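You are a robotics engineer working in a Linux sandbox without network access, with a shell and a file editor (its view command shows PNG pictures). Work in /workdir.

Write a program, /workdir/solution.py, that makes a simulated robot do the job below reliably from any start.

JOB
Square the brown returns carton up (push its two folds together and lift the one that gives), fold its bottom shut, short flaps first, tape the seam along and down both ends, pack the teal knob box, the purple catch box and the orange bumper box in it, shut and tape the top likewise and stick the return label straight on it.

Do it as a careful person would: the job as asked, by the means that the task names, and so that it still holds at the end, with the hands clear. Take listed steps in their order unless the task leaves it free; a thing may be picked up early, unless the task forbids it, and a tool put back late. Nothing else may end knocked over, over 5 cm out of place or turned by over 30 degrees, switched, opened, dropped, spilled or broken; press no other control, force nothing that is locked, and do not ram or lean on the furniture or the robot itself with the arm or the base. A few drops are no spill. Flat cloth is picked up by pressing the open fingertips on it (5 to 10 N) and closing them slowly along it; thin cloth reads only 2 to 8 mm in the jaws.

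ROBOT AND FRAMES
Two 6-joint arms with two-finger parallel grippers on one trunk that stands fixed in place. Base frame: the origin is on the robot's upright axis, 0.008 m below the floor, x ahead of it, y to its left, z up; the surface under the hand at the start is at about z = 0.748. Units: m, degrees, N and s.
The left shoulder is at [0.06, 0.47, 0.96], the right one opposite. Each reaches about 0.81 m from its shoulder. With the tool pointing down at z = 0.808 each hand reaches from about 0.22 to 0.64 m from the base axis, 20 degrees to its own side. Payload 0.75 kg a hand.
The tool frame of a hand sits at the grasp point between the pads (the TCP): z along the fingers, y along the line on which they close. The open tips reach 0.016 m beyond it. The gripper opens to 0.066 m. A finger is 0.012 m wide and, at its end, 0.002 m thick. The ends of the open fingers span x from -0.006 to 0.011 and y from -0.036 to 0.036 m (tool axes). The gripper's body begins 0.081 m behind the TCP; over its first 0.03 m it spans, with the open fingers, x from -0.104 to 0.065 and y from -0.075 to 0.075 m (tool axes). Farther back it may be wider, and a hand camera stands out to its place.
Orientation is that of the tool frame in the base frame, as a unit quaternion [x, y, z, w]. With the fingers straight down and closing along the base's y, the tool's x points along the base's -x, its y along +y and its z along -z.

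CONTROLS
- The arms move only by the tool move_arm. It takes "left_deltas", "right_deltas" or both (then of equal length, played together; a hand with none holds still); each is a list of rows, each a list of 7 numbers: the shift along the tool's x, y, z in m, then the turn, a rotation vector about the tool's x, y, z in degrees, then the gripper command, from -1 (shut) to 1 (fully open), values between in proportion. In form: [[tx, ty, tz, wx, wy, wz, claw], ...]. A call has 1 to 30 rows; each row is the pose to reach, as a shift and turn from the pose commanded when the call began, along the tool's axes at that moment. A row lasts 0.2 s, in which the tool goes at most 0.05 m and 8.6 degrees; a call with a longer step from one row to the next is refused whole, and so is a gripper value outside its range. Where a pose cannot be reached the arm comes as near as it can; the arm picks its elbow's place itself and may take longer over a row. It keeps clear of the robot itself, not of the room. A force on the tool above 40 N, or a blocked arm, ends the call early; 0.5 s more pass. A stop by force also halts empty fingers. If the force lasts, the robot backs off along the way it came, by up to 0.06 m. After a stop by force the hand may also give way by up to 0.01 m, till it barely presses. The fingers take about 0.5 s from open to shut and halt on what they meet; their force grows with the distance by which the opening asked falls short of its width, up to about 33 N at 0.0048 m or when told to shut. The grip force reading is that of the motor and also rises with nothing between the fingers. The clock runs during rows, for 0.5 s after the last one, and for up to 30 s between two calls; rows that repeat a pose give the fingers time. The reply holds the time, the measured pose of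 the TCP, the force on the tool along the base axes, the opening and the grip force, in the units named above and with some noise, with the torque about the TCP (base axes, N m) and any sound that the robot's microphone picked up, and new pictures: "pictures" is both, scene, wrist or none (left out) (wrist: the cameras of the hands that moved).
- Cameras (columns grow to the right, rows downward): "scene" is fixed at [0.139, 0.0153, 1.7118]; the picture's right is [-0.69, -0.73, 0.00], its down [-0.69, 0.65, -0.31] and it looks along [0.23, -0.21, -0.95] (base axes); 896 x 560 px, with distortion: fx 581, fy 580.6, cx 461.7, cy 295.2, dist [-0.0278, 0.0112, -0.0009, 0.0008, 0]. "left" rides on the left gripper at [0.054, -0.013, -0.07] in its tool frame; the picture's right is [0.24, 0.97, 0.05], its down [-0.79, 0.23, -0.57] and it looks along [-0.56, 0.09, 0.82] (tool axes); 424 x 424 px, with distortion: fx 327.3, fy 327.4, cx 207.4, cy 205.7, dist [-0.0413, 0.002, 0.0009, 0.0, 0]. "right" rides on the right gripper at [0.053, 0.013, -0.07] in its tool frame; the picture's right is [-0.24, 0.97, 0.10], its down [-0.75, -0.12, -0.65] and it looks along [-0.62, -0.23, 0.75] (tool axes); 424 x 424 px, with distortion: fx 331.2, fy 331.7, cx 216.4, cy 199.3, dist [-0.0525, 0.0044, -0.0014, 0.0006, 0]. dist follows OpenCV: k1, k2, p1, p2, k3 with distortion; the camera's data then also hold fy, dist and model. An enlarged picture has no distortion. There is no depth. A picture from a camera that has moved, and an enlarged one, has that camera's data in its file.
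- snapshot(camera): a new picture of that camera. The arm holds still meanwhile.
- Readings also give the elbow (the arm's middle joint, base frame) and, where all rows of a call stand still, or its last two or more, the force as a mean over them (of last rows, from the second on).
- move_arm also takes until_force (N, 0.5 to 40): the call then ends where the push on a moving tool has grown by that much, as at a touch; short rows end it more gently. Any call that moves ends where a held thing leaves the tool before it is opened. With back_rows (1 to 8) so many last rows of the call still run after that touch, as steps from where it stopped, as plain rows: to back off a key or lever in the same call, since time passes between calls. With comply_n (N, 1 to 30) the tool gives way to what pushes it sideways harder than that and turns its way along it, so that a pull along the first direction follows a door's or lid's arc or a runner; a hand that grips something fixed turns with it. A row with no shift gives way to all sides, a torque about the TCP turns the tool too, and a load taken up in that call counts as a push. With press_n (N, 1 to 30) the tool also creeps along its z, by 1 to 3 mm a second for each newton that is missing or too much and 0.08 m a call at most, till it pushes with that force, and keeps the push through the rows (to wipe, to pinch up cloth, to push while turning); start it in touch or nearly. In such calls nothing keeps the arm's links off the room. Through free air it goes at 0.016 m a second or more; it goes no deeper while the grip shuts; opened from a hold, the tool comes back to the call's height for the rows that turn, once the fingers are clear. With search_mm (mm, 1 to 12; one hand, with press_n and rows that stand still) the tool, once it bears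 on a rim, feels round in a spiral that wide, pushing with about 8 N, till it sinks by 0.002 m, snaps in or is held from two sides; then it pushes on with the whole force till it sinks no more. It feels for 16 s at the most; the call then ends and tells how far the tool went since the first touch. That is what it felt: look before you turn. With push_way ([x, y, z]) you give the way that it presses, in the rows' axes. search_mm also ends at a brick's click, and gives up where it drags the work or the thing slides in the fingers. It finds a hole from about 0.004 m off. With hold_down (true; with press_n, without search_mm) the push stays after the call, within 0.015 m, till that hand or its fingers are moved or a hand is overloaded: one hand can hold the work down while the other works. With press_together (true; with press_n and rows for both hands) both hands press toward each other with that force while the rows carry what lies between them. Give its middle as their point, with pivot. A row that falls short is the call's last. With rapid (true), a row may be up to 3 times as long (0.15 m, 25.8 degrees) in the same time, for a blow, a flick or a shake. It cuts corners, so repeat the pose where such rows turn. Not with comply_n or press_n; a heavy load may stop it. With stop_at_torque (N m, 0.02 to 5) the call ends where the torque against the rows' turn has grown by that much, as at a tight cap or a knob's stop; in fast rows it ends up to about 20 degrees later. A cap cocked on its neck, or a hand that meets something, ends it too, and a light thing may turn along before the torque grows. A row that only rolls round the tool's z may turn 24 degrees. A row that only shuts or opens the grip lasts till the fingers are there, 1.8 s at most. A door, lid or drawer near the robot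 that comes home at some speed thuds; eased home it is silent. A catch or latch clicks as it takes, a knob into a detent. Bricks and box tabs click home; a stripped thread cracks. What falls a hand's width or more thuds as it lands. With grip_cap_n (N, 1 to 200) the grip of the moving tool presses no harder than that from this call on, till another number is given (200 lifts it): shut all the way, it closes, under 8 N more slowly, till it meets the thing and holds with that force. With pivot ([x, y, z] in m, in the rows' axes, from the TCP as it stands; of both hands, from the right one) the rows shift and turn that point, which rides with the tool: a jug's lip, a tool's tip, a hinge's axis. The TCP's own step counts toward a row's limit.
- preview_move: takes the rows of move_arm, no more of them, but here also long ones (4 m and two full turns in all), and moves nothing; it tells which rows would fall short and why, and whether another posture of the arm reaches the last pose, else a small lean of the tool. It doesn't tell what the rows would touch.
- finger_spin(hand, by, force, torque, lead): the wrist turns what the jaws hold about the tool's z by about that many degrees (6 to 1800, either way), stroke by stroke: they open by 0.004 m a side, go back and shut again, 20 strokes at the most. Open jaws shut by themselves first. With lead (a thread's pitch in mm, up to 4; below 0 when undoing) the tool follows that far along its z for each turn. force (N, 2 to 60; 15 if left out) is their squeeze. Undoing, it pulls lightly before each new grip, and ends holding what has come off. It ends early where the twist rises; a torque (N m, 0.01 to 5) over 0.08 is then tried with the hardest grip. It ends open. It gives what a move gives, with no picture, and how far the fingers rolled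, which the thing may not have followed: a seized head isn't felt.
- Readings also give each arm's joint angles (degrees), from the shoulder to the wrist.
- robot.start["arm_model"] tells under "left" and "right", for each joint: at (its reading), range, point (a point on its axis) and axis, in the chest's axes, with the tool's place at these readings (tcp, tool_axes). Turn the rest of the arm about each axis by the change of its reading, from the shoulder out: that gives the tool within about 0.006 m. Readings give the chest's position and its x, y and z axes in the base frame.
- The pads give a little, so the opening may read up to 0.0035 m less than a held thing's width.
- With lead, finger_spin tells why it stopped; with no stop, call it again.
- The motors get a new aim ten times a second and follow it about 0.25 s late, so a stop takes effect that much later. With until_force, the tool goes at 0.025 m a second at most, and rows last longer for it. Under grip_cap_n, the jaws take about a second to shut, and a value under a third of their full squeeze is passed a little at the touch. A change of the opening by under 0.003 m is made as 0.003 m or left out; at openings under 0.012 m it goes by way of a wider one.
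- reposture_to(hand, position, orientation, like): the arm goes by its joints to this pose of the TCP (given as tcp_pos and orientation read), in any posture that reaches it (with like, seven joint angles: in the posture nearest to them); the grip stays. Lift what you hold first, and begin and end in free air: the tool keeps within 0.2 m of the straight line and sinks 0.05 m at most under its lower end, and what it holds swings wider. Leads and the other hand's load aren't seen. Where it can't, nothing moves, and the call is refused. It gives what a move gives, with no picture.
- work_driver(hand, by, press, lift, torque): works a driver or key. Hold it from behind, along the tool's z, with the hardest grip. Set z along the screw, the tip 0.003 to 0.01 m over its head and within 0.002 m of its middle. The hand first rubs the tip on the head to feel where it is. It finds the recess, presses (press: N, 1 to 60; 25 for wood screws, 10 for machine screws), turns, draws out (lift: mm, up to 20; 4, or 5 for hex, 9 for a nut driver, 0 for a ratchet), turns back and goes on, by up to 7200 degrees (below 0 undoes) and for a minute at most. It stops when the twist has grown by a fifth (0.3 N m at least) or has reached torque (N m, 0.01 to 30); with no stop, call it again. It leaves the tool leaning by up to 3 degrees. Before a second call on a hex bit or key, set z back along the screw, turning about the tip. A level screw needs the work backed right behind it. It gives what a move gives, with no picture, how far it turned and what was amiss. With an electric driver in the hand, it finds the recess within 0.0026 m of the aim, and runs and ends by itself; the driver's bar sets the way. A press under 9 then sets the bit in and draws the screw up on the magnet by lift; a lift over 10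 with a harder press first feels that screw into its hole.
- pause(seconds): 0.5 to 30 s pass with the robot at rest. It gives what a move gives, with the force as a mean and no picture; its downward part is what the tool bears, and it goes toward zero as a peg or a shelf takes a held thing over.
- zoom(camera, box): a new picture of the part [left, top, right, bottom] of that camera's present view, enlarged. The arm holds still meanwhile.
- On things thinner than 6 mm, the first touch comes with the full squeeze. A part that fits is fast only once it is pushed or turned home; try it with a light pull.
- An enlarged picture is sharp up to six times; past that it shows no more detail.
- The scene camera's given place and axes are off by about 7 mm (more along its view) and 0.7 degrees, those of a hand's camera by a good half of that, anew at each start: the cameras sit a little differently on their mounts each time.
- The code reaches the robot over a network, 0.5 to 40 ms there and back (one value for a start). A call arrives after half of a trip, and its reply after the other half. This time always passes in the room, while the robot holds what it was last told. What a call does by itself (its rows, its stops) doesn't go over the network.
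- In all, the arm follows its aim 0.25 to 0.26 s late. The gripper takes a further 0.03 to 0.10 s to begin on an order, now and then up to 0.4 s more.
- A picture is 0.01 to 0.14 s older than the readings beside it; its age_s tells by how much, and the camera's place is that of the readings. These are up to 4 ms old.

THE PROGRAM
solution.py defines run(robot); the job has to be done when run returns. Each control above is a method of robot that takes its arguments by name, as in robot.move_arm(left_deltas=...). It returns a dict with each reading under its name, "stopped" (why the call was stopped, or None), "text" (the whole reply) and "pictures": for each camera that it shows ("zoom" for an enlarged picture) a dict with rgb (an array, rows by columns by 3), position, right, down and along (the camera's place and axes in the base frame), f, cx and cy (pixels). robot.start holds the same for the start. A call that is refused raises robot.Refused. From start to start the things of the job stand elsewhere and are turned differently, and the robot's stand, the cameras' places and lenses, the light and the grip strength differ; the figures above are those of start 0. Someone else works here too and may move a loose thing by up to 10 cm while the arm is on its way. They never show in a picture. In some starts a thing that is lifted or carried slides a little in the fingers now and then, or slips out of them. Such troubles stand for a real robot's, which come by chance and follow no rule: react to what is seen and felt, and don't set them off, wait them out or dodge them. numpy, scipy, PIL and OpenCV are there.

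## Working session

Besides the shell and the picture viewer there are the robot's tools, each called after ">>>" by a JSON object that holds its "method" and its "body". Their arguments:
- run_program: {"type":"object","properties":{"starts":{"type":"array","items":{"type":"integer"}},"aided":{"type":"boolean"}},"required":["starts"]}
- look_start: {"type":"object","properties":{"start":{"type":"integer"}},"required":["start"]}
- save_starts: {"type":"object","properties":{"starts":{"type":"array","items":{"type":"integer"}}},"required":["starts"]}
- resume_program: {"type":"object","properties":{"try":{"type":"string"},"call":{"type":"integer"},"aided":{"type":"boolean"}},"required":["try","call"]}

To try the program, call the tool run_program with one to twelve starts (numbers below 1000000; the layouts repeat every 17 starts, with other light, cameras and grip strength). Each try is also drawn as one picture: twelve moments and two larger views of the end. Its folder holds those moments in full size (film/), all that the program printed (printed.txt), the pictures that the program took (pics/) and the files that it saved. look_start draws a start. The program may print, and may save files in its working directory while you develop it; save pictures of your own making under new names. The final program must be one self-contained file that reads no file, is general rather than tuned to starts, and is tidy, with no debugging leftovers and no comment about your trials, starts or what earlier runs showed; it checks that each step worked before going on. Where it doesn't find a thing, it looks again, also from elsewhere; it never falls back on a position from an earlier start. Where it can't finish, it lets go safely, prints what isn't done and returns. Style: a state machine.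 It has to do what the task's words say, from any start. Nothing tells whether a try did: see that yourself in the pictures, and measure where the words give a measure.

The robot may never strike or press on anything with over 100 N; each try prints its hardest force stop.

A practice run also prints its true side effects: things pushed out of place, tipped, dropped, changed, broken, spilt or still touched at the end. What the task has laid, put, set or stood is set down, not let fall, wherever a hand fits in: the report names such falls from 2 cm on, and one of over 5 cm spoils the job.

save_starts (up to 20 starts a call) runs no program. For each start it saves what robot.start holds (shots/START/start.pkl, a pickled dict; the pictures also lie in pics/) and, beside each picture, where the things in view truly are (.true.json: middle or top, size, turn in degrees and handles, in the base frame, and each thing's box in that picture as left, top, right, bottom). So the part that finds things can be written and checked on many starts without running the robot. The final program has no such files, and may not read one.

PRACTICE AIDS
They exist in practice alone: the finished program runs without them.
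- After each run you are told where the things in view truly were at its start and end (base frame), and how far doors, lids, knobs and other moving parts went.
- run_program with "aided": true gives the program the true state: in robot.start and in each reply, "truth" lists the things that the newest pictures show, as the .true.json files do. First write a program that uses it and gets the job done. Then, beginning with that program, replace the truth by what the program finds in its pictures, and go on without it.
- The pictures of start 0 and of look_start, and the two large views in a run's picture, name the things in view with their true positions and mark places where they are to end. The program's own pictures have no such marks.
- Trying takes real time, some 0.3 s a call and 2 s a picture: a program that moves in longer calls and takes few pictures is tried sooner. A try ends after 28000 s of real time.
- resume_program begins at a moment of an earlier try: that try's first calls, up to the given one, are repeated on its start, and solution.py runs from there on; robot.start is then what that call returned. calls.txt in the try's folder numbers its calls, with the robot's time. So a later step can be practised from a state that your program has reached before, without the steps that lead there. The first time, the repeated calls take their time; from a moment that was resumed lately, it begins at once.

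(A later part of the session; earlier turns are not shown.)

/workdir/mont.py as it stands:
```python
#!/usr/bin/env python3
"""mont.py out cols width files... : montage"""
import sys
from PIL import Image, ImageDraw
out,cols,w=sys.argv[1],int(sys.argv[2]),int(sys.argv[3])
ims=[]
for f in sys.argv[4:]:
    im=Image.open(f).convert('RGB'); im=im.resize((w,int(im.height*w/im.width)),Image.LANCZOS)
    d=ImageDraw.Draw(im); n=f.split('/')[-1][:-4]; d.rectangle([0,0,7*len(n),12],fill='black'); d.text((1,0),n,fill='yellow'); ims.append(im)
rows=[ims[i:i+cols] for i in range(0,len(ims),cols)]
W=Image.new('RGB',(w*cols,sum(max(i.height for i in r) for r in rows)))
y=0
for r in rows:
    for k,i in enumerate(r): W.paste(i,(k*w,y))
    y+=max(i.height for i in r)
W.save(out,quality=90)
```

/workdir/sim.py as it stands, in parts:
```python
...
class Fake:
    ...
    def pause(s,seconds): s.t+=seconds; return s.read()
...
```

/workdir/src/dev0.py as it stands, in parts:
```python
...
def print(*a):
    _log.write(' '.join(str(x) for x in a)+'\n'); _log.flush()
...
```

```bash
cd /workdir; cat src/p8_boxes.py; sed -n 262,300p runs/110_start799/calls.txt | tr '\n' ';'; ls runs/110_start799/pics | tail -20
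```

```text
# ---------------------------------------------------------------- moving and packing the boxes

# A hold on a box: the hand's azimuth from the box's length, its pitch and its lean to the side.
TABLE_HOLDS = [(end, pitch, sway) for sway in (0, 9, -9, 16, -16) for pitch in (90, 80, 70, 55) for end in (0, 180)]
PACKING_HOLDS = [(0, 65, 0), (180, 65, 0)]
PICKS = [(hand, hold) for hold in TABLE_HOLDS for hand in HANDS]
DRAGGING_STYLES = [(65, 0), (80, 0), (52, 0), (52, 45), (52, -45), (42, 0), (34, 0)]  # the hand's pitch and roll
PACKED_END = 0.048  # along the carton; a box beyond it would keep the far flap from being creased
FINGER_ROOM = 0.007  # between two packed boxes
BOX_LIFT = 0.048  # that takes a box clear of the others
HAND_ROOM = 0.05  # between the carton and a box, for that to be picked up


def box_waypoint(box, hold, params=None):
    """The open hand astride a box, a little beyond its middle if it leans."""
    body, = box.model(box.params if params is None else params).slabs
    end, pitch, sway = hold
    local = (body.half[0] - 0.032) * (pitch < 70) * heading(end) + (body.half[2] - 0.015) * Z
    return Waypoint(body.centre + body.axes @ local, body.axes @ aim(end, pitch) @ turn(0, sway), OPEN)


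def box_path(box, hold, height, params=None, claw=OPEN):
    astride = box_waypoint(box, hold, params)._replace(claw=claw)
    return [moved(astride, height * Z), moved(astride, 0.03 * Z), astride]


def hold_ease(mover, hand, box, hold, params=None):
    astride = box_waypoint(box, hold, params)
    return min(mover.ease(hand, [astride], (box.name, TABLE, FLAT, "unknown")) + 0.3,
               mover.ease(hand, [moved(astride, 0.02 * Z), moved(astride, 0.08 * Z)], (box.name,)))


def packing_hold(mover, box, params=None):
    """The right hand's easiest hold for packing a box, and how easy it is."""
    return easiest(PACKING_HOLDS, lambda hold: hold_ease(mover, RIGHT, box, hold, params))


def pick_box(bench, hand, box, choose_hold):
    """Grips a box and lifts it just clear of the others."""
    mover = bench.mover
    bench.approach(box.name, lambda: {hand: box_path(box, choose_hold(), 0.06)})
    hold = choose_hold()
    require(hold_ease(mover, hand, box, hold) > -0.1, f"the {box.name} has come to lie out of the {hand} hand's reach")
    astride, (body,) = box_waypoint(box, hold), box.slabs
    mover.travel(**{hand: box_path(box, hold, 0.06)})
    mover.go(0.05, 2, **{hand: [moved(astride, 0.03 * Z), astride]})
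    LOG("  astride", mover.error(hand))
    require(mover.error(hand)[2] < 0.01, f"the fingers have come down on the {box.name}")
    mover.grip(hand, SHUT, 6, grip_cap_n=14)
    centres = body.centre + np.outer((-0.6, 0, 0.6), (body.half * body.axes)[:, body.half.argmax()])
    local = (centres - astride.place) @ astride.axes
    box.hold = hold
    bench.lift(hand, Cargo(box.name, 2 * body.half[1], 1, np.c_[local, [0.03] * 3], local[1]), BOX_LIFT)


def set_box_down(bench, hand, box, params, wider=0.03):
    """Lowers the held box to where `params` have it, opens the fingers so much wider and rises clear of it."""
    mover = bench.mover
    down = box_waypoint(box, box.hold, params)._replace(claw=SHUT)
    mover.check_hold(hand)
    mover.go(0.06, 2, **{hand: [moved(down, BOX_LIFT * Z), down]})
    TRACE(mover, bench, True, down.place)
    require(mover.error(hand)[2] < 0.017, f"the {box.name} has come down on something")
    if mover.error(hand)[2] > 0.006:
        mover.shift(0.04, **{hand: -0.6 * mover.error(hand) * Z})
    mover.check_hold(hand)
    mover.grip(hand, claw_for(mover.opening(hand) + wider), 3, grip_cap_n=200)
    mover.arms[hand].cargo, box.params = EMPTY, params
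    bench.note(box.name)
    mover.shift(0.08, **{hand: BOX_LIFT * Z})


def box_room(bench, box, params, tipped=False):
    """Rates the room that a box would have at a place, which is to be on the job's own part of the table."""
    half = box.slabs[0].half[[0, 2, 1] if tipped else [0, 1, 2]]
    neighbours = bench.others(box.name, GUN) + [grown(slab, 0.04) for slab in bench.mover.obstacles[GUN]]
    origin, axes = pose_of(params)
    points = origin + level_grid((-1, -1), (1.1, 1.1), 0, 0.4).reshape(-1, 3) * half @ axes.T
    inside = min(cv2.pointPolygonTest(bench.own_area, (float(x), float(y)), True) for x, y, _ in points[::5])
    gap = min(distance_to(slab, np.vstack([points, points + 0.075 * Z])).min() for slab in neighbours)
    return min(1 + inside / 0.03, (points[:, 0].min() - bench.edge) / 0.01, (gap - 0.004) / 0.008)


def best_pick(mover, box, params=None, picks=PICKS):
    """The easiest hand and hold for picking a box up or setting it down, and how easy that is."""
    return easiest(picks, lambda pick: hold_ease(mover, pick[0], box, pick[1], params))


def fetching_ease(mover, carton, box, params=None):
    """How easily a hand would get at a box if the carton stood as given."""
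    later = copy.copy(mover)
    later.obstacles = {**mover.obstacles, CARTON: [carton.footprint(0.01, 0.13)]}
    return best_pick(later, box, params, PICKS[:16])[1] + 0.1


def best_drag(mover, box, tops, by):
    """The easiest way for a hand to press on one of some points of a box and draw it along; and how easy that is."""
    (hand, path), ease = easiest(
        ((hand, drag_path(Waypoint(top, aim(bearing(hand, top), pitch, roll), SHUT, -5 * Z), by))
         for top in tops for pitch, roll in DRAGGING_STYLES for hand in HANDS),
        lambda drag: mover.ease(*drag, (box.name,)))
    return {hand: path}, ease


def draw_in(bench, box):
    """Fingertips press on a box that no hand can get astride of, and slide it to where one can."""
    mover = bench.mover

    def free_way(by):
        points = box.outline.points + np.linspace(0.01 * unit(by), by, 6)[:, None]
        return min(0.2 + min(distance_to(slab, points).min() for slab in bench.others(box.name)) / 0.012,
                   box_room(bench, box, slid(box.params, by)))

    def drag(by):
        body, = box.slabs
        return best_drag(mover, box, [body.centre + body.axes @ (body.half * (x, 0, 1)) for x in (0, 0.5, -0.5)], by)

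    def plan():
        shifts = (length * heading(way) for length in np.arange(0.03, 0.2, 0.02) for way in range(0, 360, 15))
        by, ease = easiest(shifts, free_way, lambda by: best_pick(mover, box, slid(box.params, by))[1],
                           lambda by: drag(by)[1])
        LOG("draw", box.name, by, ease, [*drag(by)[0]])
        require(ease > 0, f"the {box.name} lies out of reach")
        return drag(by)[0]

    (hand, path), = bench.approach(box.name, plan).items()
    mover.go(0.05, **{hand: path})
    box.params = slid(box.params, path[-1].place - path[0].place)
    bench.note(box.name)
    bench.look(box.name, step_back=True)
    require(best_pick(mover, box)[1] >= 0, f"the {box.name} has not come within reach")


def free_spot(bench, box, wishes):
    """The nearest free spot for a box that all wishes rate as good, the hand to take it there, and how easily."""
    mover = bench.mover
    eases = {(hand, hold): hold_ease(mover, hand, box, hold) for hand, hold in PICKS}
    picks = [pick for pick, ease in eases.items() if ease > min(max(eases.values()) - 0.3, 0.4)]
    spots = level_grid((-0.21, -0.675), (0.28, 0.3), 0, 0.015).reshape(-1, 3)
    moves = sorted(((*spot[:2], by, 0, 0) for spot in spots for by in range(-90, 91, 30)),
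                   key=lambda move: math.hypot(move[0], move[1], move[2] / 2000))
    goal, ease = easiest((box.params + move for move in moves), functools.partial(box_room, bench, box), wishes[0],
                         lambda params: best_pick(mover, box, params, picks)[1], *wishes[1:])
    return goal, best_pick(mover, box, goal, picks)[0][0], ease


def shift_box(bench, box, wishes, least_ease=0.1):
    """Moves a box to the nearest free spot that all wishes rate as good; returns whether there is one."""
    mover = bench.mover
    if best_pick(mover, box)[1] < 0:
        draw_in(bench, box)
    goal, hand, ease = free_spot(bench, box, wishes)
    LOG("shift", box.name, goal - box.params, ease, [hand])
    if ease < least_ease:
        return False
    pick_box(bench, hand, box, lambda: easiest(TABLE_HOLDS, lambda hold: hold_ease(mover, hand, box, hold),
                                               lambda hold: hold_ease(mover, hand, box, hold, goal))[0])
    mover.travel(**{hand: box_path(box, box.hold, BOX_LIFT, goal, SHUT)})
    set_box_down(bench, hand, box, goal)
    bench.look(box.name, [hand])
    return True


def lay_flat(bench, box):
    """Tips a box that stands on an end or a side onto a broad face, at a spot with room for that."""
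    _, thick, high = box.slabs[0].half

    def drag(params, way):
        return best_drag(bench.mover, box, [pose_of(params)[0] + 2 * high * Z + 0.3 * thick * way], 0.045 * way)

    def best_way(params):
        return easiest((heading(params[2] + side) for side in (90, -90)),
                       lambda way: box_room(bench, box, slid(params, (thick + high + 0.01) * way), tipped=True),
                       lambda way: drag(params, way)[1])

    require(best_way(box.params)[1] > 0.4 or shift_box(bench, box, [lambda params: best_way(params)[1]]),
            f"there is no room to lay the {box.name} flat")
    bench.mover.go(0.04, **bench.approach(box.name, lambda: drag(box.params, best_way(box.params)[0])[0]))
    require(bench.look(box.name, step_back=True).face == BROAD_FACE, f"the {box.name} has not tipped over")


def set_aside(bench, box, aside):
    """Moves a box to a spot that `aside` rates as good and that a hand gets at when the carton is to be packed."""
    wishes = [aside, functools.partial(fetching_ease, bench.mover, work_spot(bench, UPRIGHT), box)]
    if not shift_box(bench, box, wishes):
        handed_on = shift_box(bench, box, [lambda params: packing_hold(bench.mover, box, params)[1]])
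        require(handed_on and shift_box(bench, box, wishes), f"there is no free spot for the {box.name}")
    require(aside(box.params) > -0.2, f"the {box.name} is still in the way")


def clear_boxes(bench, slabs, names=BOXES):
    """Moves every box named that reaches into the slabs out of them, if possible to either side of the work."""
    for name in names:
        box = bench.things[name]

        def aside(params):
            gap = min(distance_to(slab, box.model(params).points).min() for slab in slabs)
            return min(0.3 + gap / 0.02, 0.36 + gap / 0.05, 0.4 if -0.37 < params[1] < -0.04 else 1)

        if name in bench.mover.obstacles and aside(box.params) < 0.3:
            set_aside(bench, box, aside)


def make_way(bench, stand, spot):
    """Clears the carton's next stand and its final spot of boxes, also of those that it would hem in there."""
    for name in BOXES:
        hemmed_in = fetching_ease(bench.mover, spot, bench.things[name]) < 0.3
        clear_boxes(bench, [stand.footprint(), spot.footprint(HAND_ROOM) if hemmed_in else spot.footprint()], [name])


def put_box_back(bench, hand):
    box = bench.things[bench.mover.arms[hand].cargo.name]
    bench.mover.travel(**{hand: box_path(box, box.hold, BOX_LIFT, claw=SHUT)})
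    set_box_down(bench, hand, box, box.params)


def slot_for(bench, box, aside=1):
    """The held box in the carton: the first two lie across its floor, `aside` of the middle, the third on them."""
    carton = bench.things[CARTON]
    teal, purple = (bench.things[name].slabs[0].half for name in (TEAL, PURPLE))
    along, up = {TEAL: (PACKED_END - teal[1], 0.003),
                 PURPLE: (PACKED_END - 2 * teal[1] - FINGER_ROOM - purple[1], 0.007),
                 ORANGE: (-0.002, 2 * teal[2] + 0.003)}[box.name]
    middle = carton.top(aside * along, HALF_WIDTH - 0.009 - box.slabs[0].half[0])
    return vec(*middle[:2], carton.yaw + 90 - box.hold[0], bench.table + 2 * BOARD + up, box.params[4])


def entry_path(bench, box):
    """The way of the held box down the carton's middle, where the hand passes between the flaps' edges."""
    carton, slot = bench.things[CARTON], slot_for(bench, box, aside=0)
    down = box_waypoint(box, box.hold, slot)._replace(claw=SHUT)
    to_rim = carton.top(up=FLAP) - pose_of(slot)[0]
    return [moved(down, to_rim + 0.025 * Z), moved(down, to_rim - 0.02 * Z), moved(down, (to_rim[2] - 0.05) * Z),
            moved(down, BOX_LIFT * Z)]


def pack_box(bench, box):
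    mover = bench.mover

    def handy(params=None):
        return packing_hold(mover, box, params)[1]

    def inside():
        return distance_to(bench.things[CARTON].footprint(0), box.pose[0]) < 0

    if inside():  # it has slipped out of the fingers there, and lies in the carton unless it is seen beside it
        with contextlib.suppress(Setback):
            bench.look(box.name, step_back=True)
        if inside():
            return
    if box.face != BROAD_FACE:
        lay_flat(bench, box)
    if handy() < 0.5 and not shift_box(bench, box, [handy], 0.25):
        later = BOXES[BOXES.index(box.name) + 1:]
        in_the_way = {name: mover.obstacles.pop(name) for name in later}
        body, = box.model(free_spot(bench, box, [handy])[0]).slabs
        mover.obstacles.update(in_the_way)
        clear_boxes(bench, [grown(body, 0.015)], later)
        require(shift_box(bench, box, [handy]), f"there is no free spot for the {box.name}")
    pick_box(bench, RIGHT, box, lambda: packing_hold(mover, box)[0])
    require(box.face == BROAD_FACE, f"the {box.name} does not lie flat in the hand")
    bench.look(CARTON, [LEFT], step_back=True)
    way_in = bench.approach(CARTON, lambda: {RIGHT: entry_path(bench, box)}, [LEFT])[RIGHT]
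    mover.go(0.06, 2, right=way_in[:2])
    require(mover.error(RIGHT)[2] < 0.012, f"the {box.name} does not go into the carton")
    mover.go(0.06, right=way_in[2:])
    bench.glance(CARTON, [LEFT])
    set_box_down(bench, RIGHT, box, slot_for(bench, box), 0.006)
    mover.go(0.08, right=[waypoint._replace(claw=mover.arms[RIGHT].claw) for waypoint in way_in[::-1]])


262 590.4 s move_arm;263 595.0 s move_arm;264 595.0 s zoom;265 595.1 s snapshot;266 595.1 s snapshot;267 600.5 s move_arm;268 605.6 s move_arm;269 605.7 s zoom;270 605.7 s snapshot;271 610.8 s move_arm;272 610.8 s zoom;273 610.8 s snapshot;274 610.9 s snapshot;275 615.8 s move_arm;276 622.7 s move_arm;277 623.6 s move_arm;278 623.6 s zoom;279 623.7 s snapshot;280 624.5 s reposture_to;281 625.5 s move_arm;282 626.8 s move_arm;283 627.5 s reposture_to;284 628.5 s move_arm;285 629.8 s move_arm;286 630.6 s reposture_to;287 631.5 s move_arm;288 632.8 s move_arm;289 633.6 s reposture_to;290 634.5 s move_arm;291 635.9 s move_arm;292 636.6 s reposture_to;293 637.6 s move_arm;294 638.9 s move_arm;295 639.7 s reposture_to;296 640.6 s move_arm;297 641.9 s move_arm;298 642.7 s reposture_to;299 643.6 s move_arm;300 645.0 s move_arm;302_zoom.json
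302_zoom.png
303_left.json
303_left.png
304_right.json
304_right.png
307_zoom.json
307_zoom.png
308_right.json
308_right.png
310_zoom.json
310_zoom.png
311_left.json
311_left.png
312_right.json
312_right.png
317_zoom.json
317_zoom.png
318_right.json
318_right.png
```

```bash
cd /workdir; cat src/p6_bench.py; grep -n "JOINT_LOW\b.*=\|JOINT_HIGH.*=" src/p1_geometry.py
```

```text
# ---------------------------------------------------------------- the opened carton

CARTON, TABLE = "carton", "table"
LYING, BOTTOM_UP, UPRIGHT = 90, 0, 180  # its postures, by its roll about its length
FAR_END, LEFT_SIDE, NEAR_END, RIGHT_SIDE = SIDES = range(4)  # a quarter turn apart
SHORT_FLAPS, LONG_FLAPS = [FAR_END, NEAR_END], [RIGHT_SIDE, LEFT_SIDE]
END_FACE = HALF_LENGTH + BOARD
TAPE_HALF = vec(END_FACE, 0.024, 0.0003)
LEAST_SUPPORT = 0.18  # with which the carton counts as seen


class Carton:
    """The opened carton: x, y, yaw, table height, corner angle and its four upper flaps' angles.

    While it lies on a long wall, x and y are those of that wall's middle.
    """

    def __init__(self, posture, params, taped=False):
        self.posture, self.params, self.taped = posture, params, taped
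        self.yaw, self.corner, self.flaps = params[2], params[4], params[5:]
        self.along, self.across = heading(self.yaw), heading(self.yaw + 90)
        self.centre, self.axes = pose_of(params)
        if posture == LYING:
            self.axes = self.axes @ turn(0, 90)
            self.centre += BOARD * Z + HALF_WIDTH * self.axes @ heading(self.corner)
        else:
            self.centre += (HALF_HEIGHT + BOARD / 2 + FLAP * (posture == BOTTOM_UP)) * Z

    def with_params(self, params):
        return Carton(self.posture, params, self.taped)

    def with_flaps(self, sides, angle):
        return self.with_params(np.r_[self.params[:5], np.where(np.isin(SIDES, sides), angle, self.flaps)])

    def part_way(self, other, share):
        """The carton as it is, on a share of the way to another's place."""
        return self.with_params(np.r_[(self.params + share * (other.params - self.params))[:3], self.params[3:]])

    def toward(self, other, share, height):
        """The centre, at a height, and the yaw on a share of the way to another's place."""
        x, y, yaw = self.part_way(other, share).params[:3]
        return vec(x, y, height), yaw

    def top(self, along=0.0, across=0.0, up=0.0):
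        """A point, from the middle of the upper face as it is when shut."""
        return self.centre + self.axes @ vec(along, across, up + HALF_HEIGHT + BOARD / 2)

    def footprint(self, spare=0.02, above_centre=0.2):
        """The space that it takes up when standing, with some to spare."""
        return Slab(self.centre, self.axes, vec(END_FACE + spare, HALF_WIDTH + spare, above_centre))

    def hinge(self, side):
        """The middle of an upper flap's crease, and axes whose x points out of the carton."""
        if side in LONG_FLAPS:
            middle, axes, height = HALF_WIDTH * heading(self.corner + 90 * side - 90), turn(2, 90 * side), HALF_HEIGHT
        else:
            middle, axes = HALF_LENGTH * heading(90 * side), turn(2, self.corner + 90 * side - 90)
            height = HALF_HEIGHT - BOARD
        return self.centre + self.axes @ (middle + axes @ vec(BOARD / 2, 0, height)), self.axes @ axes

    def outline(self):
        parts = [sheet_outline(Slab(self.top(up=0.002), self.axes, TAPE_HALF), (9, 2))] * self.taped
        for side in SIDES:
            hinge, axes = self.hinge(side)
            short = side in SHORT_FLAPS
            length, height, count = (HALF_WIDTH, HALF_HEIGHT - BOARD, 9) if short else (HALF_LENGTH, HALF_HEIGHT, 11)
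            flap, bent = vec(BOARD / 2, length - BOARD * short, FLAP / 2), axes @ turn(1, -self.flaps[side])
            wall = Slab(hinge - height * axes[:, 2], axes, vec(BOARD / 2, length, height))
            parts += [slab_outline(wall, (0, count * (self.posture == UPRIGHT), 6)),
                      slab_outline(Slab(hinge + FLAP / 2 * bent[:, 2], bent, flap), (0, count, 7))]
            if self.posture != UPRIGHT:
                parts.append(slab_outline(Slab(hinge - (2 * height + FLAP / 2) * axes[:, 2], axes, flap),
                                          (0, count, 4)))
        return assemble(parts)

    @property
    def slabs(self):
        return self.outline.slabs

    @property
    def looseness(self):
        """What a mishap may have changed in its shape."""
        if self.taped:
            return {}
        if self.posture == LYING:
            return {"corners": range(15, 125, 5)}
        return {"flaps": np.flatnonzero(self.flaps < FOLDED)}

    def sighted(self, views, others, flaps=(), corners=()):
        """The carton as the views show it, and how well they do (0: not at all).

        The flaps named may be at any angle, and its corner angle any of those given.
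        """
        fitter = Fitter(lambda params: self.with_params(params).outline, views, others)
        leeway = vec(0.01, 0.01, 4, 0, 3, *[3 * (self.posture != LYING and not self.taped)] * 4)

        def swept(params, index, values):
            return fitter.search([np.r_[params[:index], value, params[index + 1:]] for value in values], blur=0.002)[0]

        def settled(params):
            for side in flaps:
                params = swept(params, 5 + side, range(-12, 115, 3))
            return fitter.refine(params, leeway)

        starts = [np.r_[self.params[:4], corner, self.flaps] for corner in corners or [self.corner]]
        fit = settled(fitter.locate(starts, leeway, 0.024, (-3, 0, 3)) if corners
                      else fitter.refine(self.params, leeway))
        for radius, turns, step in ((0.01, (-3, 0, 3), 0.003), (0.03, (-8, -4, 0, 4, 8), 0.005),
                                    (0.14, range(-36, 37, 4), 0.008)):
            squared = [np.r_[fit[:4], 90, fit[5:]]] * bool(abs(fit[4] - 90) > 5)
            afresh = starts[::2] * bool(corners and fitter.support(fit) < LEAST_SUPPORT)
            other = fitter.locate([fit, *squared, *afresh], leeway, radius, turns, step, 2)
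            if fitter.support(other) > fitter.support(fit) + fitter.doubt(other):
                fit = settled(other)
        LOG("carton", fit, fitter.support(fit))
        return self.with_params(fit), fitter.support(fit) * (fitter.support(fit) > LEAST_SUPPORT)


# ---------------------------------------------------------------- the bench

SURVEY_JOINTS = {
    LEFT: [(-60, 15, 107, 77, 42, 29), (-53, 12, 93, 13, 60, -63), (-40, 9, 110, -44, 31, -23),
           (-14, -10, 139, -84, 29, -105), (-31, 29, 60, -59, 60, -119), (-17, 28, 62, -53, 76, -13),
           (-10, 2, 114, -37, 82, -2)],
    RIGHT: [(22, -23, 142, -52, 29, -72), (51, 25, 97, -82, 75, -54), (41, 18, 89, -9, 61, 67),
            (14, 14, 78, 45, 61, 120), (35, 24, 72, 16, 67, 33), (5, 20, 81, 59, 87, -2),
            (10, -30, 150, 78, 39, -5)]}


def block(low, high):
    return Slab((vec(*low) + high) / 2, np.eye(3), (vec(*high) - low) / 2)


def easiest(choices, *ratings):
    """The first choice that is easy by all ratings, else the first that is about the easiest; and its worst rating."""
    best, best_ease = None, -np.inf
    for choice in choices:
        ease, to_beat = np.inf, best_ease + 0.04
        for rate in ratings:
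            if ease > to_beat:
                ease = min(ease, rate(choice))
        if ease > to_beat:
            best, best_ease = choice, ease
        if best_ease >= 0.6:
            break
    return best, best_ease


def alike(params, other, leeway=1):
    """Whether two places of a thing are much the same."""
    return np.linalg.norm((params - other)[:3] / (0.02, 0.02, 10)) < leeway


def bearing(hand, point):
    """The azimuth of a point from a hand's shoulder."""
    return azimuth_of(point - SHOULDER[hand])


class Bench:
    """What is known of the table and the things on it, and the looking that keeps it true."""

    def __init__(self, mover):
        self.mover, self.eyes = mover, Eyes(mover)
        self.things = things_of_the_job()
        self.table = self.edge = self.own_area = None
        self.views = []  # of the latest look
        self.rivals = []  # how else the carton may have ended up, should the present step go wrong
        mover.obstacles["unknown"] = [block((0.1, -1, 0), (1.3, 1, 0.86)), block((0.6, -1, 0), (1.3, 1, 1))]

    def others(self, *names):
        return [slab for other in self.things if other not in names for slab in self.mover.obstacles.get(other, [])]

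    def room(self, slabs, names):
        """The least gap between some slabs and the things named."""
        points = np.vstack([self.things[name].outline.points for name in names])
        return min(distance_to(slab, points).min() for slab in slabs)

    def box_ease(self, slabs):
        """Rates a space as easy if no box is in it, else as fairly so, since boxes can be moved."""
        return 0.61 - 0.08 * sum(self.room(slabs, [name]) < 0.002 for name in BOXES)

    def note(self, name, thing=None):
        """Records where a thing now is."""
        self.things[name] = thing or self.things[name]
        self.mover.obstacles[name] = self.things[name].slabs
        if name == CARTON:
            self.mover.obstacles.pop(FLAT, None)

    def survey(self, attempt):
        """Looks at the table from all round, calibrates the arms and cameras and finds the things.

        Each further attempt adds views from other places to those of the last one.
        """
        views = self.views = self.views[-17:]
        aside = 8 * sin(80 * attempt) * vec(1, 0, 0, 0, 0, 1)
        for pair in zip(*SURVEY_JOINTS.values()):
            self.mover.travel(hold=2, **{h: [Waypoint(*forward(h, aside + q), OPEN)] for h, q in zip(HANDS, pair)})
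            views += [self.eyes.wrist(hand) for hand in HANDS]
        self.park()
        views += [self.eyes.scene(vec(0.47, y, 0.75), 0.29) for y in (0.22, -0.1, -0.42)]
        self.table = table_height(self.eyes.calibrate(views))
        DUMP("survey", views)
        for name, thing in self.things.items():
            thing.params = None
            if not thing.find(views, self.table, self.others(name)):
                raise Setback(f"the {name} was not found")
            self.note(name)
        foot, facing = self.things[GUIDE].pose
        self.edge = min(table_edge(views, self.table, self.others(GUN)), foot[0] - 0.33,
                        *(self.things[name].outline.points[:, 0].min() for name in BOXES))
        corners = np.vstack([thing.outline.points[:, :2] for thing in self.things.values()])
        self.own_area = cv2.convexHull(np.vstack([corners, corners * (0, 1) + (self.edge, 0)]).astype(np.float32))
        border = max(self.things[name].params[1] for name in BOXES) + 0.06
        self.mover.obstacles[TABLE] = [block((0.15, -1, 0), (1.3, 1, self.table))]
        self.mover.obstacles["unknown"] = [
            placed(Slab(LEAFLET.centre - 0.05 * LEAFLET.axes[:, 2], LEAFLET.axes, vec(0.15, 0.25, 0.05)), foot, facing),
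            block((0.15, border, 0), (1.3, 1, self.table + 0.03)),
            block(self.things[LABEL].pose[0] + (-0.03, 0.08, 0), (1.3, 1, self.table + 0.08)),
            block(foot + (-0.05, 0.55, 0), (1.3, 1, self.table + 0.27)),
            block((foot[0] + 0.2, -1, 0), (1.3, 1, self.table + 0.3))]

    def park(self, hands=HANDS):
        """Folds arms back to where they hide least of the table from the scene camera."""
        spots = level_grid((0.28, -0.6), (0.76, 0.36), 0.75, 0.05)
        goals = {}
        for hand in hands:
            arm = self.mover.arms[hand]
            choices = [vec(waist * MIRROR[hand][0], -35, 125, 0, 80, 0) for waist in range(0, -121, -20)]
            q = min(choices, key=lambda q: behind_balls(self.eyes.overview.place, spots, *arm.balls(q)).sum())
            if rows_apart(q, arm.q) > 2:
                goals[hand] = [Waypoint(*forward(hand, q), arm.claw, bend=1)]
        self.mover.travel(**goals)

    def watch(self, target, hands=HANDS, aside=0, facing=Z):
        """Draws hands back to where their cameras show a place on a face and they hardly hide it."""
        around = target + level_grid((-0.12, -0.12), (0.13, 0.13), 0, 0.04)
        goals = {}
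        for hand in hands:
            arm = self.mover.arms[hand]

            def cost(waypoint):
                slant = max(0.55 - unit(waypoint.place + waypoint.axes @ CAMERA_PLACE - target) @ facing, 0)
                q = inverse(hand, waypoint.place, waypoint.axes)
                hidden = behind_balls(self.eyes.overview.place, around, *arm.balls(q)).mean()
                rows = abs((q - arm.q) / JOINT_STEP).max()
                return 2 * hidden + 3 * slant + rows / 60 - self.mover.ease(hand, [waypoint])

            choices = []
            for swing, pitch, distance in itertools.product((-35, -15, 5, 25), (36, 48, 60), (0.3, 0.4, 0.5)):
                azimuth = bearing(hand, target) - MIRROR[hand][0] * (swing + aside)
                axes = aim(azimuth, pitch + 34)
                choices.append(Waypoint(target - distance * aim(azimuth, pitch)[:, 2] - axes @ CAMERA_PLACE,
                                        axes, OPEN))
            if self.mover.ease(hand, best := [min(choices, key=cost)]) > 0:
                goals[hand] = best
        self.mover.travel(hold=2, **goals)

    def middle(self, name):
        thing = self.things[name]
        return thing.top() if name == CARTON else np.mean([slab.centre for slab in thing.slabs], axis=0)

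    def glance(self, name, hands, **loose):
        """Whether a thing is found in what the scene camera and some hands' cameras now show."""
        thing = self.things[name]
        views = [self.eyes.scene(self.middle(name), 0.3 if name in (FLAT, CARTON, GUN) else 0.2)]
        self.views = views = views + [self.eyes.wrist(hand) for hand in hands]
        DUMP(name.split()[0], views, thing=thing.params, posture=getattr(thing, "posture", None), taped=getattr(thing, "taped", None), others=self.others(name), loose=loose)
        if name == CARTON:
            thing, support = thing.sighted(views, self.others(name), **loose)
        else:
            support = thing.find(views, self.table, self.others(name))
        if support:
            self.note(name, thing)
        return support > 0

    def look(self, name, hands=HANDS, step_back=False, **loose):
        """Sees where a thing now is; from other places too, where the present views fail or surprise."""
        known, expected = self.things[name], self.things[name].params
        for attempt in range(step_back, 4):
            if attempt > step_back:
                hands = self.mover.empty(HANDS)
            if attempt:
                self.watch(self.middle(name), hands, (0, 0, -20, 20)[attempt])
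            if self.glance(name, hands, **loose) and (attempt or alike(self.things[name].params, expected)):
                return self.things[name]
            known.params = expected
            self.note(name, known)
        raise Setback(f"the {name} was not found")

    def approach(self, name, plan, watching=()):
        """Brings the hands to the start of a plan, made anew as long as the thing is seen to have moved.

        `plan` gives a list of waypoints for each hand; the last such plan is returned.
        A hand that has no part in it is parked, unless it is watching.
        """
        paths = plan()
        for _ in range(4):
            self.park(self.mover.empty(set(HANDS) - {*paths, *watching}))
            self.mover.travel(hold=2, **paths)
            expected, last_paths = self.things[name].params, paths
            found = self.look(name, self.mover.empty([*paths, *watching])).params
            paths = plan()
            if all(self.mover.arms[hand].ready_for(path) for hand, path in paths.items()):
                return paths
            if alike(found, expected, 0.15):
                return last_paths
        raise Setback(f"the {name} does not stay in one place")

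    def find_carton(self):
        """Looks which of its possible postures the carton has after a mishap."""
        guesses = [self.things[CARTON], *self.rivals] if CARTON in self.things else self.rivals
        if not guesses:
            return
        hands, middle = self.mover.empty(HANDS), guesses[-1].centre
        self.watch(middle, hands)
        views = [self.eyes.scene(middle, 0.35), *map(self.eyes.wrist, hands)]
        others = self.others(CARTON, FLAT)
        carton, support = max((guess.sighted(views, others, **guess.looseness) for guess in guesses),
                              key=lambda fit: fit[1])
        flat = self.things[FLAT]
        if guesses[0].posture == LYING and not guesses[0].taped and flat.find(views, self.table, others) > support:
            self.things.pop(CARTON, None)
            self.mover.obstacles.pop(CARTON, None)
            self.note(FLAT)
        else:
            require(support, "the carton was not found")
            self.note(CARTON, carton)
        self.rivals = []

    def lift(self, hand, cargo, height):
        """Makes sure that a hand has got hold of a thing, and lifts it."""
        self.mover.arms[hand].cargo = cargo
        self.mover.check_hold(hand)
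        del self.mover.obstacles[cargo.name]
        start = self.mover.arms[hand].waypoint
        rises = ([moved(start, 0.015 * Z), moved(start, 0.035 * Z + by), moved(start, height * Z + by)]
                 for by in [NOUGHT] + [0.025 * heading(way) for way in range(0, 360, 45) if cargo.name in BOXES])
        self.mover.go(0.08, **{hand: easiest(rises, lambda path: self.mover.ease(hand, path[2:]))[0]})
        self.mover.check_hold(hand)

    def free_hands(self):
        """Sets the carton down, notes what has been dropped, and takes the hands up out of the work."""
        mover = self.mover
        carrying = [hand for hand in HANDS if mover.arms[hand].cargo.name == CARTON and mover.holding(hand)]
        if carrying:
            mover.let_down(carrying)
        for hand, arm in mover.arms.items():
            mover.anchor(hand)
            name = arm.cargo.name
            if name and not mover.holding(hand):
                if name != CARTON:
                    (place, axes), thing = arm.pose, self.things[name]
                    thing.params = np.r_[(place + axes @ arm.cargo.centre)[:2], thing.params[2:]]
                arm.cargo = EMPTY
                self.note(name)
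            if arm.cargo is EMPTY:
                mover.shift(**{hand: 0.008 * Z})
                mover.grip(hand, OPEN if mover.opening(hand) > 0.001 else SHUT, grip_cap_n=200)
        for hand, arm in mover.arms.items():
            backs = [moved(arm.waypoint, 0.005 * Z - by * arm.pose[1][:, 2] * (arm.cargo is EMPTY))
                     for by in (0.05, 0.02)]
            rises = [[back, moved(back, up * Z)] for back in backs for up in (0.01, 0.03, 0.07, 0.12, 0.17)]
            if mover.clearance(hand, arm.q) < SAFE_GAP:
                mover.go(0.08, **{hand: easiest(rises, lambda path: mover.ease(hand, path[1:]))[0]})


126:JOINT_LOW = vec(-170, -100, 42, -174, -102, -174)
127:JOINT_HIGH = vec(170, 68, 172, 174, 123, 174)
```

```bash
cd /workdir; cmp solution.py cache/final_solution.py && cp solution.py cache/final_110.py && rm -rf cache/src_ctx19 && cp -r src cache/src_ctx19; sed -n 110,220p src/p1_geometry.py; cat B; cat src/harness.py
```

```text
    """Signed distance from points to a slab."""
    beyond = np.abs((points - slab.centre) @ slab.axes) - slab.half
    return np.linalg.norm(np.maximum(beyond, 0), axis=-1) + np.minimum(beyond.max(-1), 0)


# ---------------------------------------------------------------- arm model

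LEFT, RIGHT = HANDS = ("left", "right")
SHOULDER = {LEFT: vec(0.06, 0.47, 0.96), RIGHT: vec(0.06, -0.47, 0.96)}
MIRROR = {LEFT: vec(-1, 1, 1, -1, 1, -1), RIGHT: np.ones(6)}
UPPER_ARM = vec(0.05955, 0, 0.3)
FOREARM = 0.3
HAND_LENGTH = 0.2157
TIPS_PAST_TCP = 0.016
PAD_MIDDLE = vec(0.003, 0, 0)
CAMERA_PLACE = vec(0.054, 0, -0.086)
JOINT_LOW = vec(-170, -100, 42, -174, -102, -174)
JOINT_HIGH = vec(170, 68, 172, 174, 123, 174)
JOINT_STIFFNESS = vec(70, 265, 227, 78, 37, 10.4)  # N m per radian
SHOULDER_PLATE = Slab(vec(-0.12, 0, 0.73), np.eye(3), vec(0.3, 0.62, 0.105))

# Balls (x, y, z, radius) that cover the hand, in its axes and from its fingertips.
FINGER_BALLS = np.array([(0.002, 0.002, -0.007, 0.007), (0, 0.007, -0.024, 0.012),
                         (0, 0.012, -0.046, 0.018), (0, 0.012, -0.072, 0.026)])
BODY_BALLS = np.array([(0, y, -0.106, 0.026) for y in (-0.053, -0.02, 0.02, 0.053)]
                      + [(0, 0, z, 0.038) for z in (-0.145, -0.18, -0.216)]
                      + [(0.05, 0, -0.098, 0.022), (-0.05, 0, -0.145, 0.028),
                         (-0.098, 0, -0.138, 0.035)])
NO_BALLS = np.zeros((0, 4))


def chain(hand, q):
    """Elbow, wrist, forearm axes and hand axes for joint angles (or a stack of them)."""
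    base = turn(2, q[..., 0])
    elbow = SHOULDER[hand] + base @ turn(1, q[..., 1]) @ UPPER_ARM
    forearm = base @ turn(1, q[..., 1] + q[..., 2] - 90)
    axes = forearm @ turn(0, q[..., 3]) @ turn(1, q[..., 4]) @ turn(0, q[..., 5]) @ turn(1, 90)
    return elbow, elbow + FOREARM * forearm[..., 0], forearm, axes


def forward(hand, q):
    _, wrist, _, axes = chain(hand, q)
    return wrist + HAND_LENGTH * axes[..., 2], axes


def inverse(hand, place, axes):
    """Joint angles for a pose; out of reach, those of the stretched arm."""
    wrist = place - HAND_LENGTH * axes[:, 2] - SHOULDER[hand]
    upper, span = np.linalg.norm(UPPER_ARM), np.linalg.norm(wrist)
    kink = math.degrees(math.atan2(UPPER_ARM[0], UPPER_ARM[2]))

    def corner(a, b, opposite):
        return math.degrees(math.acos(np.clip((a * a + b * b - opposite ** 2) / (2 * a * b), -1, 1)))

    waist = azimuth_of(wrist)
    shoulder = math.degrees(math.acos(wrist[2] / span)) - corner(upper, span, FOREARM) - kink
    elbow = 180 - corner(upper, FOREARM, span) + kink
    rest = (turn(2, waist) @ turn(1, shoulder + elbow - 90)).T @ axes @ turn(1, -90)
    wrist_angles = np.degrees([math.atan2(rest[1, 0], -rest[2, 0]),
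                               math.acos(np.clip(rest[0, 0], -1, 1)),
                               math.atan2(rest[0, 1], rest[0, 2])])
    return vec(waist, shoulder, elbow, *wrist_angles)


def other_wrist(q):
    """The joint angles that give the same pose with the wrist bent the other way."""
    return wrap(q * (1, 1, 1, 1, -1, 1) + (0, 0, 0, 180, 0, 180))


def nearest(q, like):
    ways = like + wrap(np.array([q, other_wrist(q)]) - like)
    return ways[abs(ways - like).sum(1).argmin()]


def deflection(hand, q, point, force):
    """How far the soft joints must be aimed beyond q to exert a force at a point."""
    elbow, wrist, forearm, axes = chain(hand, q)
    directions = np.array([Z, forearm[:, 1], forearm[:, 1], forearm[:, 0],
                           forearm @ turn(0, q[3]) @ Y, axes[:, 2]])
    origins = np.array([SHOULDER[hand], SHOULDER[hand], elbow, wrist, wrist, wrist])
    return np.degrees(np.cross(directions, point - origins) @ force / JOINT_STIFFNESS)


def friction_lead(q, sense):
    """How far the joints must be aimed beyond q against their sag and friction."""
    forearm = turn(1, q[1] + q[2] - 90) @ turn(0, q[3])
    fingers = forearm @ turn(1, q[4]) @ X
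    hand = 0.15 * np.cross(Z, fingers)
    elbow = 0.6 * forearm[0, 0] + 0.15 * fingers[0]
    load = vec(0, sin(q[1] + 11.2) + elbow, elbow, hand @ forearm[:, 0], hand @ forearm[:, 1], 0)
    friction = vec(0.13, 0.15, 0.25, 0.27, 0.3, 0.19) + vec(0, 0.61, 0.42, 0, 0, 0) * abs(load)
    return sense * friction - vec(0, 0.94, 0.66, 3.3, 2.3, 0) * load


def hand_balls(claw):
    finger = FINGER_BALLS + vec(0, 0.0165 * (claw + 1), 0, 0)
    return np.vstack([finger, finger * vec(1, -1, 1, 1), BODY_BALLS])


def arm_balls(hand, q, claw, cargo=NO_BALLS):
    """Centres and radii of balls that cover an arm and what it holds."""
    elbow, wrist, _, axes = chain(hand, q)
    elbow, wrist = elbow[..., None, :], wrist[..., None, :]
    local = np.vstack([hand_balls(claw), cargo])
    knee = elbow - UPPER_ARM[0] * (turn(2, q[..., 0]) @ turn(1, q[..., 1]))[..., None, :, 0]
    share = np.linspace(0, 0.85, 6)[:, None]
    centres = [wrist + (local[:, :3] + HAND_LENGTH * Z) @ np.swapaxes(axes, -1, -2),
               elbow + share * (wrist - elbow), knee + share * (SHOULDER[hand] - knee)]
    return np.concatenate(centres, -2), np.r_[local[:, 3], [0.055, *[0.042] * 5] * 2]


#!/bin/bash
cd /workdir; (python3 _e.py && echo > _e.py && ./build.sh "$@" && echo built) || echo "broken (" > solution.py


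# ======== DEV HARNESS
import pickle, time, json, traceback, base64, zlib, io
np.set_printoptions(precision=3, suppress=True, linewidth=220)
_log = open('log.txt', 'w'); _T = {'t': 0, 'n': 0, 'truth': {}, 'views': 0, 'w0': time.time()}
def LOG(*a):
    _log.write(f"[{_T['n']} {_T['t']:.0f}] " + ' '.join(f'{x:.3g}' if isinstance(x, (float, np.floating)) else '(' + ' '.join(f'{v:.3f}' if abs(v) < 2 and v else f'{v:.0f}' for v in x.ravel()) + ')' if isinstance(x, np.ndarray) else str(x) for x in a) + (TELL(a) if a[0] in ('carton', 'find', 'T') else '') + '\n'); _log.flush()
def TELL(a):
    T = _T['truth']; o = []
    if a[0] == 'find':
        t = T.get({FLAT: 'c', GUN: 'red tape gun'}.get(a[1], a[1]))
        return f" | {t['centre']} {t['yaw']}" if t else ''
    for k, t in T.items():
        if 'now' in t and k[:2] == 'c ' and abs(t['now']) > 1.5 and 'back wall' not in k and 'right wall' not in k: o.append(''.join(w[0] for w in k.split()[1:3]).upper() + f"={t['now']:.0f}")
        elif k == 'c': o.append(f"{t['centre']} y{t['yaw']} t{t['tilt']}")
    return ' | ' + ' '.join(sorted(o)) if o else ''
def TRACE(mover, bench, shot=False, at=None):
    e = [((mover.true_pose(h)[0] - mover.arms[h].pose[0]) * 1000).round() + 0.0 for h in HANDS]
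    if shot: bench.eyes.scene((mover.true_pose(LEFT)[0] + mover.true_pose(RIGHT)[0]) / 2 if at is None else at, 0.25)
    g, c, o = _T['truth'].get('red tape gun'), _T['truth'].get('c'), []
    if shot and g and c and mover.arms[RIGHT].cargo.name == GUN:
        k = bench.things[CARTON]; yaw = k.yaw + wrap(c['yaw'] - k.yaw, 180); al, ac = heading(yaw), heading(yaw + 90)
        mid = c['centre'] + ac * 0.0768 * np.sign((k.centre - c['centre']) @ ac) + 0.0525 * Z
        u = unit(vec(*g['centre']) - g['handles'][0]); v = unit(np.cross(u, ac)); rol = g['centre'] + 0.1295 * u - 0.0755 * v - mid
        p, ax = mover.true_pose(RIGHT); nom = (p + ax @ HELD_GUN.nose - k.top()) @ k.axes; tr = vec(rol @ al, rol @ ac, rol[2])
        o = ['ROL', str((tr * 1000).round().astype(int).tolist()).replace(' ', ''), 'd', str(((tr - nom) * 1000).round().astype(int).tolist()).replace(' ', ''), f"lean{math.degrees(math.atan2(u @ al, -u[2])) - 10.4:.0f} t{g['tilt']} w{mover.opening(RIGHT) * 1000:.1f} g{mover.reading['right_grasp_force']:.0f}"]
    LOG('T' if shot else 't', *[str(x.astype(int).tolist()).replace(' ','') for x in e], *o)
class Spy:
    def __init__(s, r):
        s._r = r; s.Refused = r.Refused; s.start = r.start; s.note(r.start)
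    def note(s, r):
        _T['t'] = r.get('time_s', _T['t'])
        if r.get('truth'): _T['truth'] = {**_T['truth'], **{t['name'].replace('brown returns carton', 'c').strip(): t for t in r['truth']}}
        if 'left_tcp_pos' in r:
            with open('readings.txt', 'a') as f: f.write(json.dumps([_T['n']] + [r.get(h + k) for h in HANDS for k in ('_tcp_pos', '_force', '_gripper_width')], default=list) + '\n')
        ex = {k: v for k, v in r.items() if not k.startswith(('left_', 'right_', 'chest')) and 'allow' not in k and 'taken' not in k and 'times;' not in k and k not in ('text', 'pictures', 'truth', 'time_s', 'arm_model', 'stops so far') and v is not None}
        if ex: LOG('  !!', ex)
        return r
    def __getattr__(s, name):
        def call(**k):
            _T['n'] += 1
            if name in ('move_arm', 'pause'): _T['truth'] = {}
            return s.note(getattr(s._r, name)(**k))
        return call
def DUMP(tag, views, **extra):
    out = []
    for v in views:
        d = dict(v.__dict__); d['fields'] = {}; d['rgb'] = cv2.imencode('.png', v.rgb)[1]; out.append(d)
    if 'others' in extra: extra['others'] = [tuple(s) for s in extra['others']]
    pickle.dump((out, extra), open(f"look_{_T['n']:03d}_{tag}.pkl", 'wb'))
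_view = Eyes.view
def _view2(s, *a):
    v = _view(s, *a); v.truth = _T['truth']; return v
Eyes.view = _view2
class _P(pickle.Pickler):
    def persistent_id(s, o):
        if isinstance(o, Spy): return ('robot',)
        if o is EMPTY: return ('g', 'EMPTY')
        if isinstance(o, type) and globals().get(o.__name__) is o: return ('g', o.__name__)
        if isinstance(o, Thing): return ('thing', o.name, o.params, getattr(o, 'face', None))
        if isinstance(o, np.ndarray) and (o.dtype == np.uint8 or o.dtype == np.float32 and o.size > 10000): return ('img', o.shape)
class _U(pickle.Unpickler):
    def persistent_load(s, k):
        if k[0] == 'robot': return s.robot
        if k[0] == 'g': return globals()[k[1]]
        if k[0] == 'img': return np.zeros(k[1], np.uint8)
        t = things_of_the_job()[k[1]]; t.params = k[2]; k[3:] and k[3] and t.rest_on(k[3]); return t
def SAVE(tag, obj):
    with open(f"state_{_T['n']:03d}.pkl", 'wb') as f: _P(f).dump((_T['n'], tag, obj))
    LOG('==== STATE', tag)
def RESTORE(robot):
    u = _U(io.BytesIO(zlib.decompress(base64.b64decode(STATE)))); u.robot = robot; _T['n'], tag, obj = u.load(); return tag, obj
_S = []
def SPOT(*a):
    if a: return _S.append(float(a[0]))
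    o = _S.copy(); _S.clear(); return o
_play = Mover.play
def _play2(s, steps, *a, **k):
    _play(s, steps, *a, **k)
    if 'left_moment' in s.reading:
        with open('kp.txt', 'a') as f:
            for h in steps:
                p, ax = s.arms[h].sent; qr = s.read_joints(h)
                f.write(json.dumps([h, nearest(inverse(h, p + TIPS_PAST_TCP * ax[:, 2], ax), qr), qr, s.reading[h + '_force'], s.reading[h + '_moment'], _T['n']], default=list) + '\n')
Mover.play = _play2
```

```bash
cd /workdir; cat > solution.py <<'E'
def run(robot):
    s = robot.start
    for k in s:
        if k.startswith(('left_', 'right_')): print(k, s[k])
    r = robot.pause(seconds=0.5)
    for k in r:
        if k.startswith(('left_', 'right_')): print(k, r[k])
    robot.snapshot(camera='scene')
E
python3 mont.py v/a.jpg 3 500 runs/110_start799/pics/{310_zoom,311_left,312_right,317_zoom,318_right}.png
```

```text
(no output)
```

>>> {"method": "resume_program", "body": {"try": "110_start799", "call": 279}}

```text
start 799: the program ran to its end; ended at 625 s after 2 calls; force stops 0; side effects: w carton front top is still touched; picture: runs/111_start799/film.png
truly, at the start (base frame, m): brown returns carton middle [0.357, -0.201, 0.75], turned -76.0 degrees; teal knob box middle [0.276, 0.021, 0.766], turned 25.0 degrees; brown returns carton inside top [0.313, -0.212, 0.826], turned -76.0 degrees; purple catch box middle [0.389, 0.064, 0.765], turned 85.0 degrees; orange bumper box middle [0.256, 0.129, 0.763], turned 48.0 degrees; return label middle [0.53, 0.081, 0.823], turned -108.0 degrees; brown returns carton back top flap middle [0.479, -0.325, 0.759], turned to 0.0 degrees (shut 90.0, open 0.0); brown returns carton back wall middle [0.393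, -0.346, 0.759], turned to 178.0 degrees (shut 90.0, open 0.0); brown returns carton back bottom flap middle [0.307, -0.368, 0.759], turned to 0.0 degrees (shut 90.0, open 0.0); red tape gun middle [0.535, -0.559, 0.777], turned 21.0 degrees; carton leaflet middle [0.675, -0.238, 0.88], turned -84.0 degrees; door panel middle [0.395, 0.228, 0.763], turned 4.0 degrees; door panel middle [0.26, 0.218, 0.763], turned 4.0 degrees; label feeder middle [0.554, 0.073, 0.785], turned -108.0 degrees; brown returns carton front top flap middle [0.443, -0.179, 0.75], turned to 0.0 degrees (shut 90.0, open 0.0); brown returns carton left top flap middle [0.43, -0.146, 0.756], turned to 0.0 degrees (shut 90.0, open 0.0)
truly, at the end (base frame, m): brown returns carton middle [0.411, -0.149, 0.8], turned -38.0 degrees; teal knob box middle [0.308, -0.027, 0.766], turned 28.0 degrees; brown returns carton inside top [0.364, -0.209, 0.756], turned -38.0 degrees; purple catch box middle [0.389, 0.064, 0.765], turned 85.0 degrees; orange bumper box middle [0.256, 0.129, 0.763], turned 48.0 degrees; return label middle [0.53, 0.081, 0.823], turned -108.0 degrees; brown returns carton left top flap middle [0.277, -0.14, 0.885], turned to 0.0 degrees (shut 90.0, open 0.0); brown returns carton left wall middle [0.277, -0.14, 0.8], turned to 89.1 degrees (shut 90.0, open 0.0); brown returns carton left bottom flap middle [0.307, -0.164, 0.756], turned to 93.7 degrees (shut 90.0, open 0.0); brown returns carton front top flap middle [0.411, -0.15, 0.889], turned to 1.5 degrees (shut 90.0, open 0.0); brown returns carton front bottom flap middle [0.388, -0.179, 0.75], turned to 90.5 degrees (shut 90.0, open 0.0); brown returns carton back bottom flap middle [0.342, -0.241, 0.75], turned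 to 90.4 degrees (shut 90.0, open 0.0); brown returns carton back wall middle [0.318, -0.271, 0.8], turned to 90.9 degrees (shut 90.0, open 0.0); brown returns carton back top flap middle [0.318, -0.27, 0.889], turned to 0.8 degrees (shut 90.0, open 0.0); door panel middle [0.26, 0.218, 0.763], turned 4.0 degrees; brown returns carton right bottom flap middle [0.422, -0.256, 0.755], turned to 92.4 degrees (shut 90.0, open 0.0)
truly, parts that move: brown returns carton back top flap turns from 90 (shut) to 0 (open) degrees: 0 at the start, -2.8 to 7.4 on the way, 0.8 at the end; brown returns carton back wall turns from 90 (shut) to 0 (open) degrees: 178 at the start, 45 to 178 on the way, 90.9 at the end; brown returns carton back bottom flap turns from 90 (shut) to 0 (open) degrees: 0 at the start, -5.8 to 90.7 on the way, 90.4 at the end; brown returns carton front top flap turns from 90 (shut) to 0 (open) degrees: 0 at the start, -1.9 to 6.9 on the way, 1.5 at the end; brown returns carton left top flap turns from 90 (shut) to 0 (open) degrees: 0 at the start, 0 to 0 on the way, 0 at the end; brown returns carton front bottom flap turns from 90 (shut) to 0 (open) degrees: 0 at the start, -0.2 to 90.7 on the way, 90.5 at the end; brown returns carton left wall turns from 90 (shut) to 0 (open) degrees: 2 at the start, 2 to 135 on the way, 89.1 at the end; brown returns carton left bottom flap turns from 90 (shut) to 0 (open) degrees: 0 at the start, 0 to 162.5 on the way, 93.7 at the end
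left_tcp_pos [0.2688, 0.4732, 1.0421]
left_orientation [0.022, 0.997, 0.01, 0.078]
left_force [-4.1, -0.7, -5.0]
left_moment [-0.03, -0.29, -0.03]
left_gripper_width 0.0657
left_grasp_force 0.0
left_joint angles [-0.1, -34.8, 0.0, 125.0, -0.9, 80.9, -2.6]
left_elbow [-0.062, 0.4699, 1.2401]
right_tcp_pos [0.3013, -0.0278, 0.8445]
right_orientation [0.948, 0.233, -0.213, 0.044]
right_force [-9.8, -13.7, -0.2]
right_moment [0.15, -0.21, -0.02]
right_gripper_width 0.0661
right_grasp_force 0.1
right_joint angles [56.4, 55.0, 0.0, 46.2, 12.8, 100.4, -151.3]
right_elbow [0.215, -0.2371, 1.0831]
left_tcp_pos [0.2688, 0.4732, 1.0421]
left_orientation [0.022, 0.997, 0.01, 0.078]
left_force [-5.0, -0.2, -4.7]
left_mean force [-3.68, -0.23, -5.66]
left_moment [-0.03, -0.3, -0.01]
left_gripper_width 0.0657
left_grasp_force 0.1
left_joint angles [-0.1, -34.8, 0.0, 125.0, -0.9, 80.9, -2.6]
left_elbow [-0.062, 0.4699, 1.2401]
right_tcp_pos [0.3013, -0.0278, 0.8445]
right_orientation [0.948, 0.233, -0.213, 0.044]
right_force [-9.9, -13.2, 0.4]
right_mean force [-9.59, -13.56, 0.36]
right_moment [0.14, -0.21, -0.06]
right_gripper_width 0.0661
right_grasp_force 0.0
right_joint angles [56.4, 55.0, 0.0, 46.2, 12.8, 100.4, -151.3]
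right_elbow [0.215, -0.2371, 1.0831]
```

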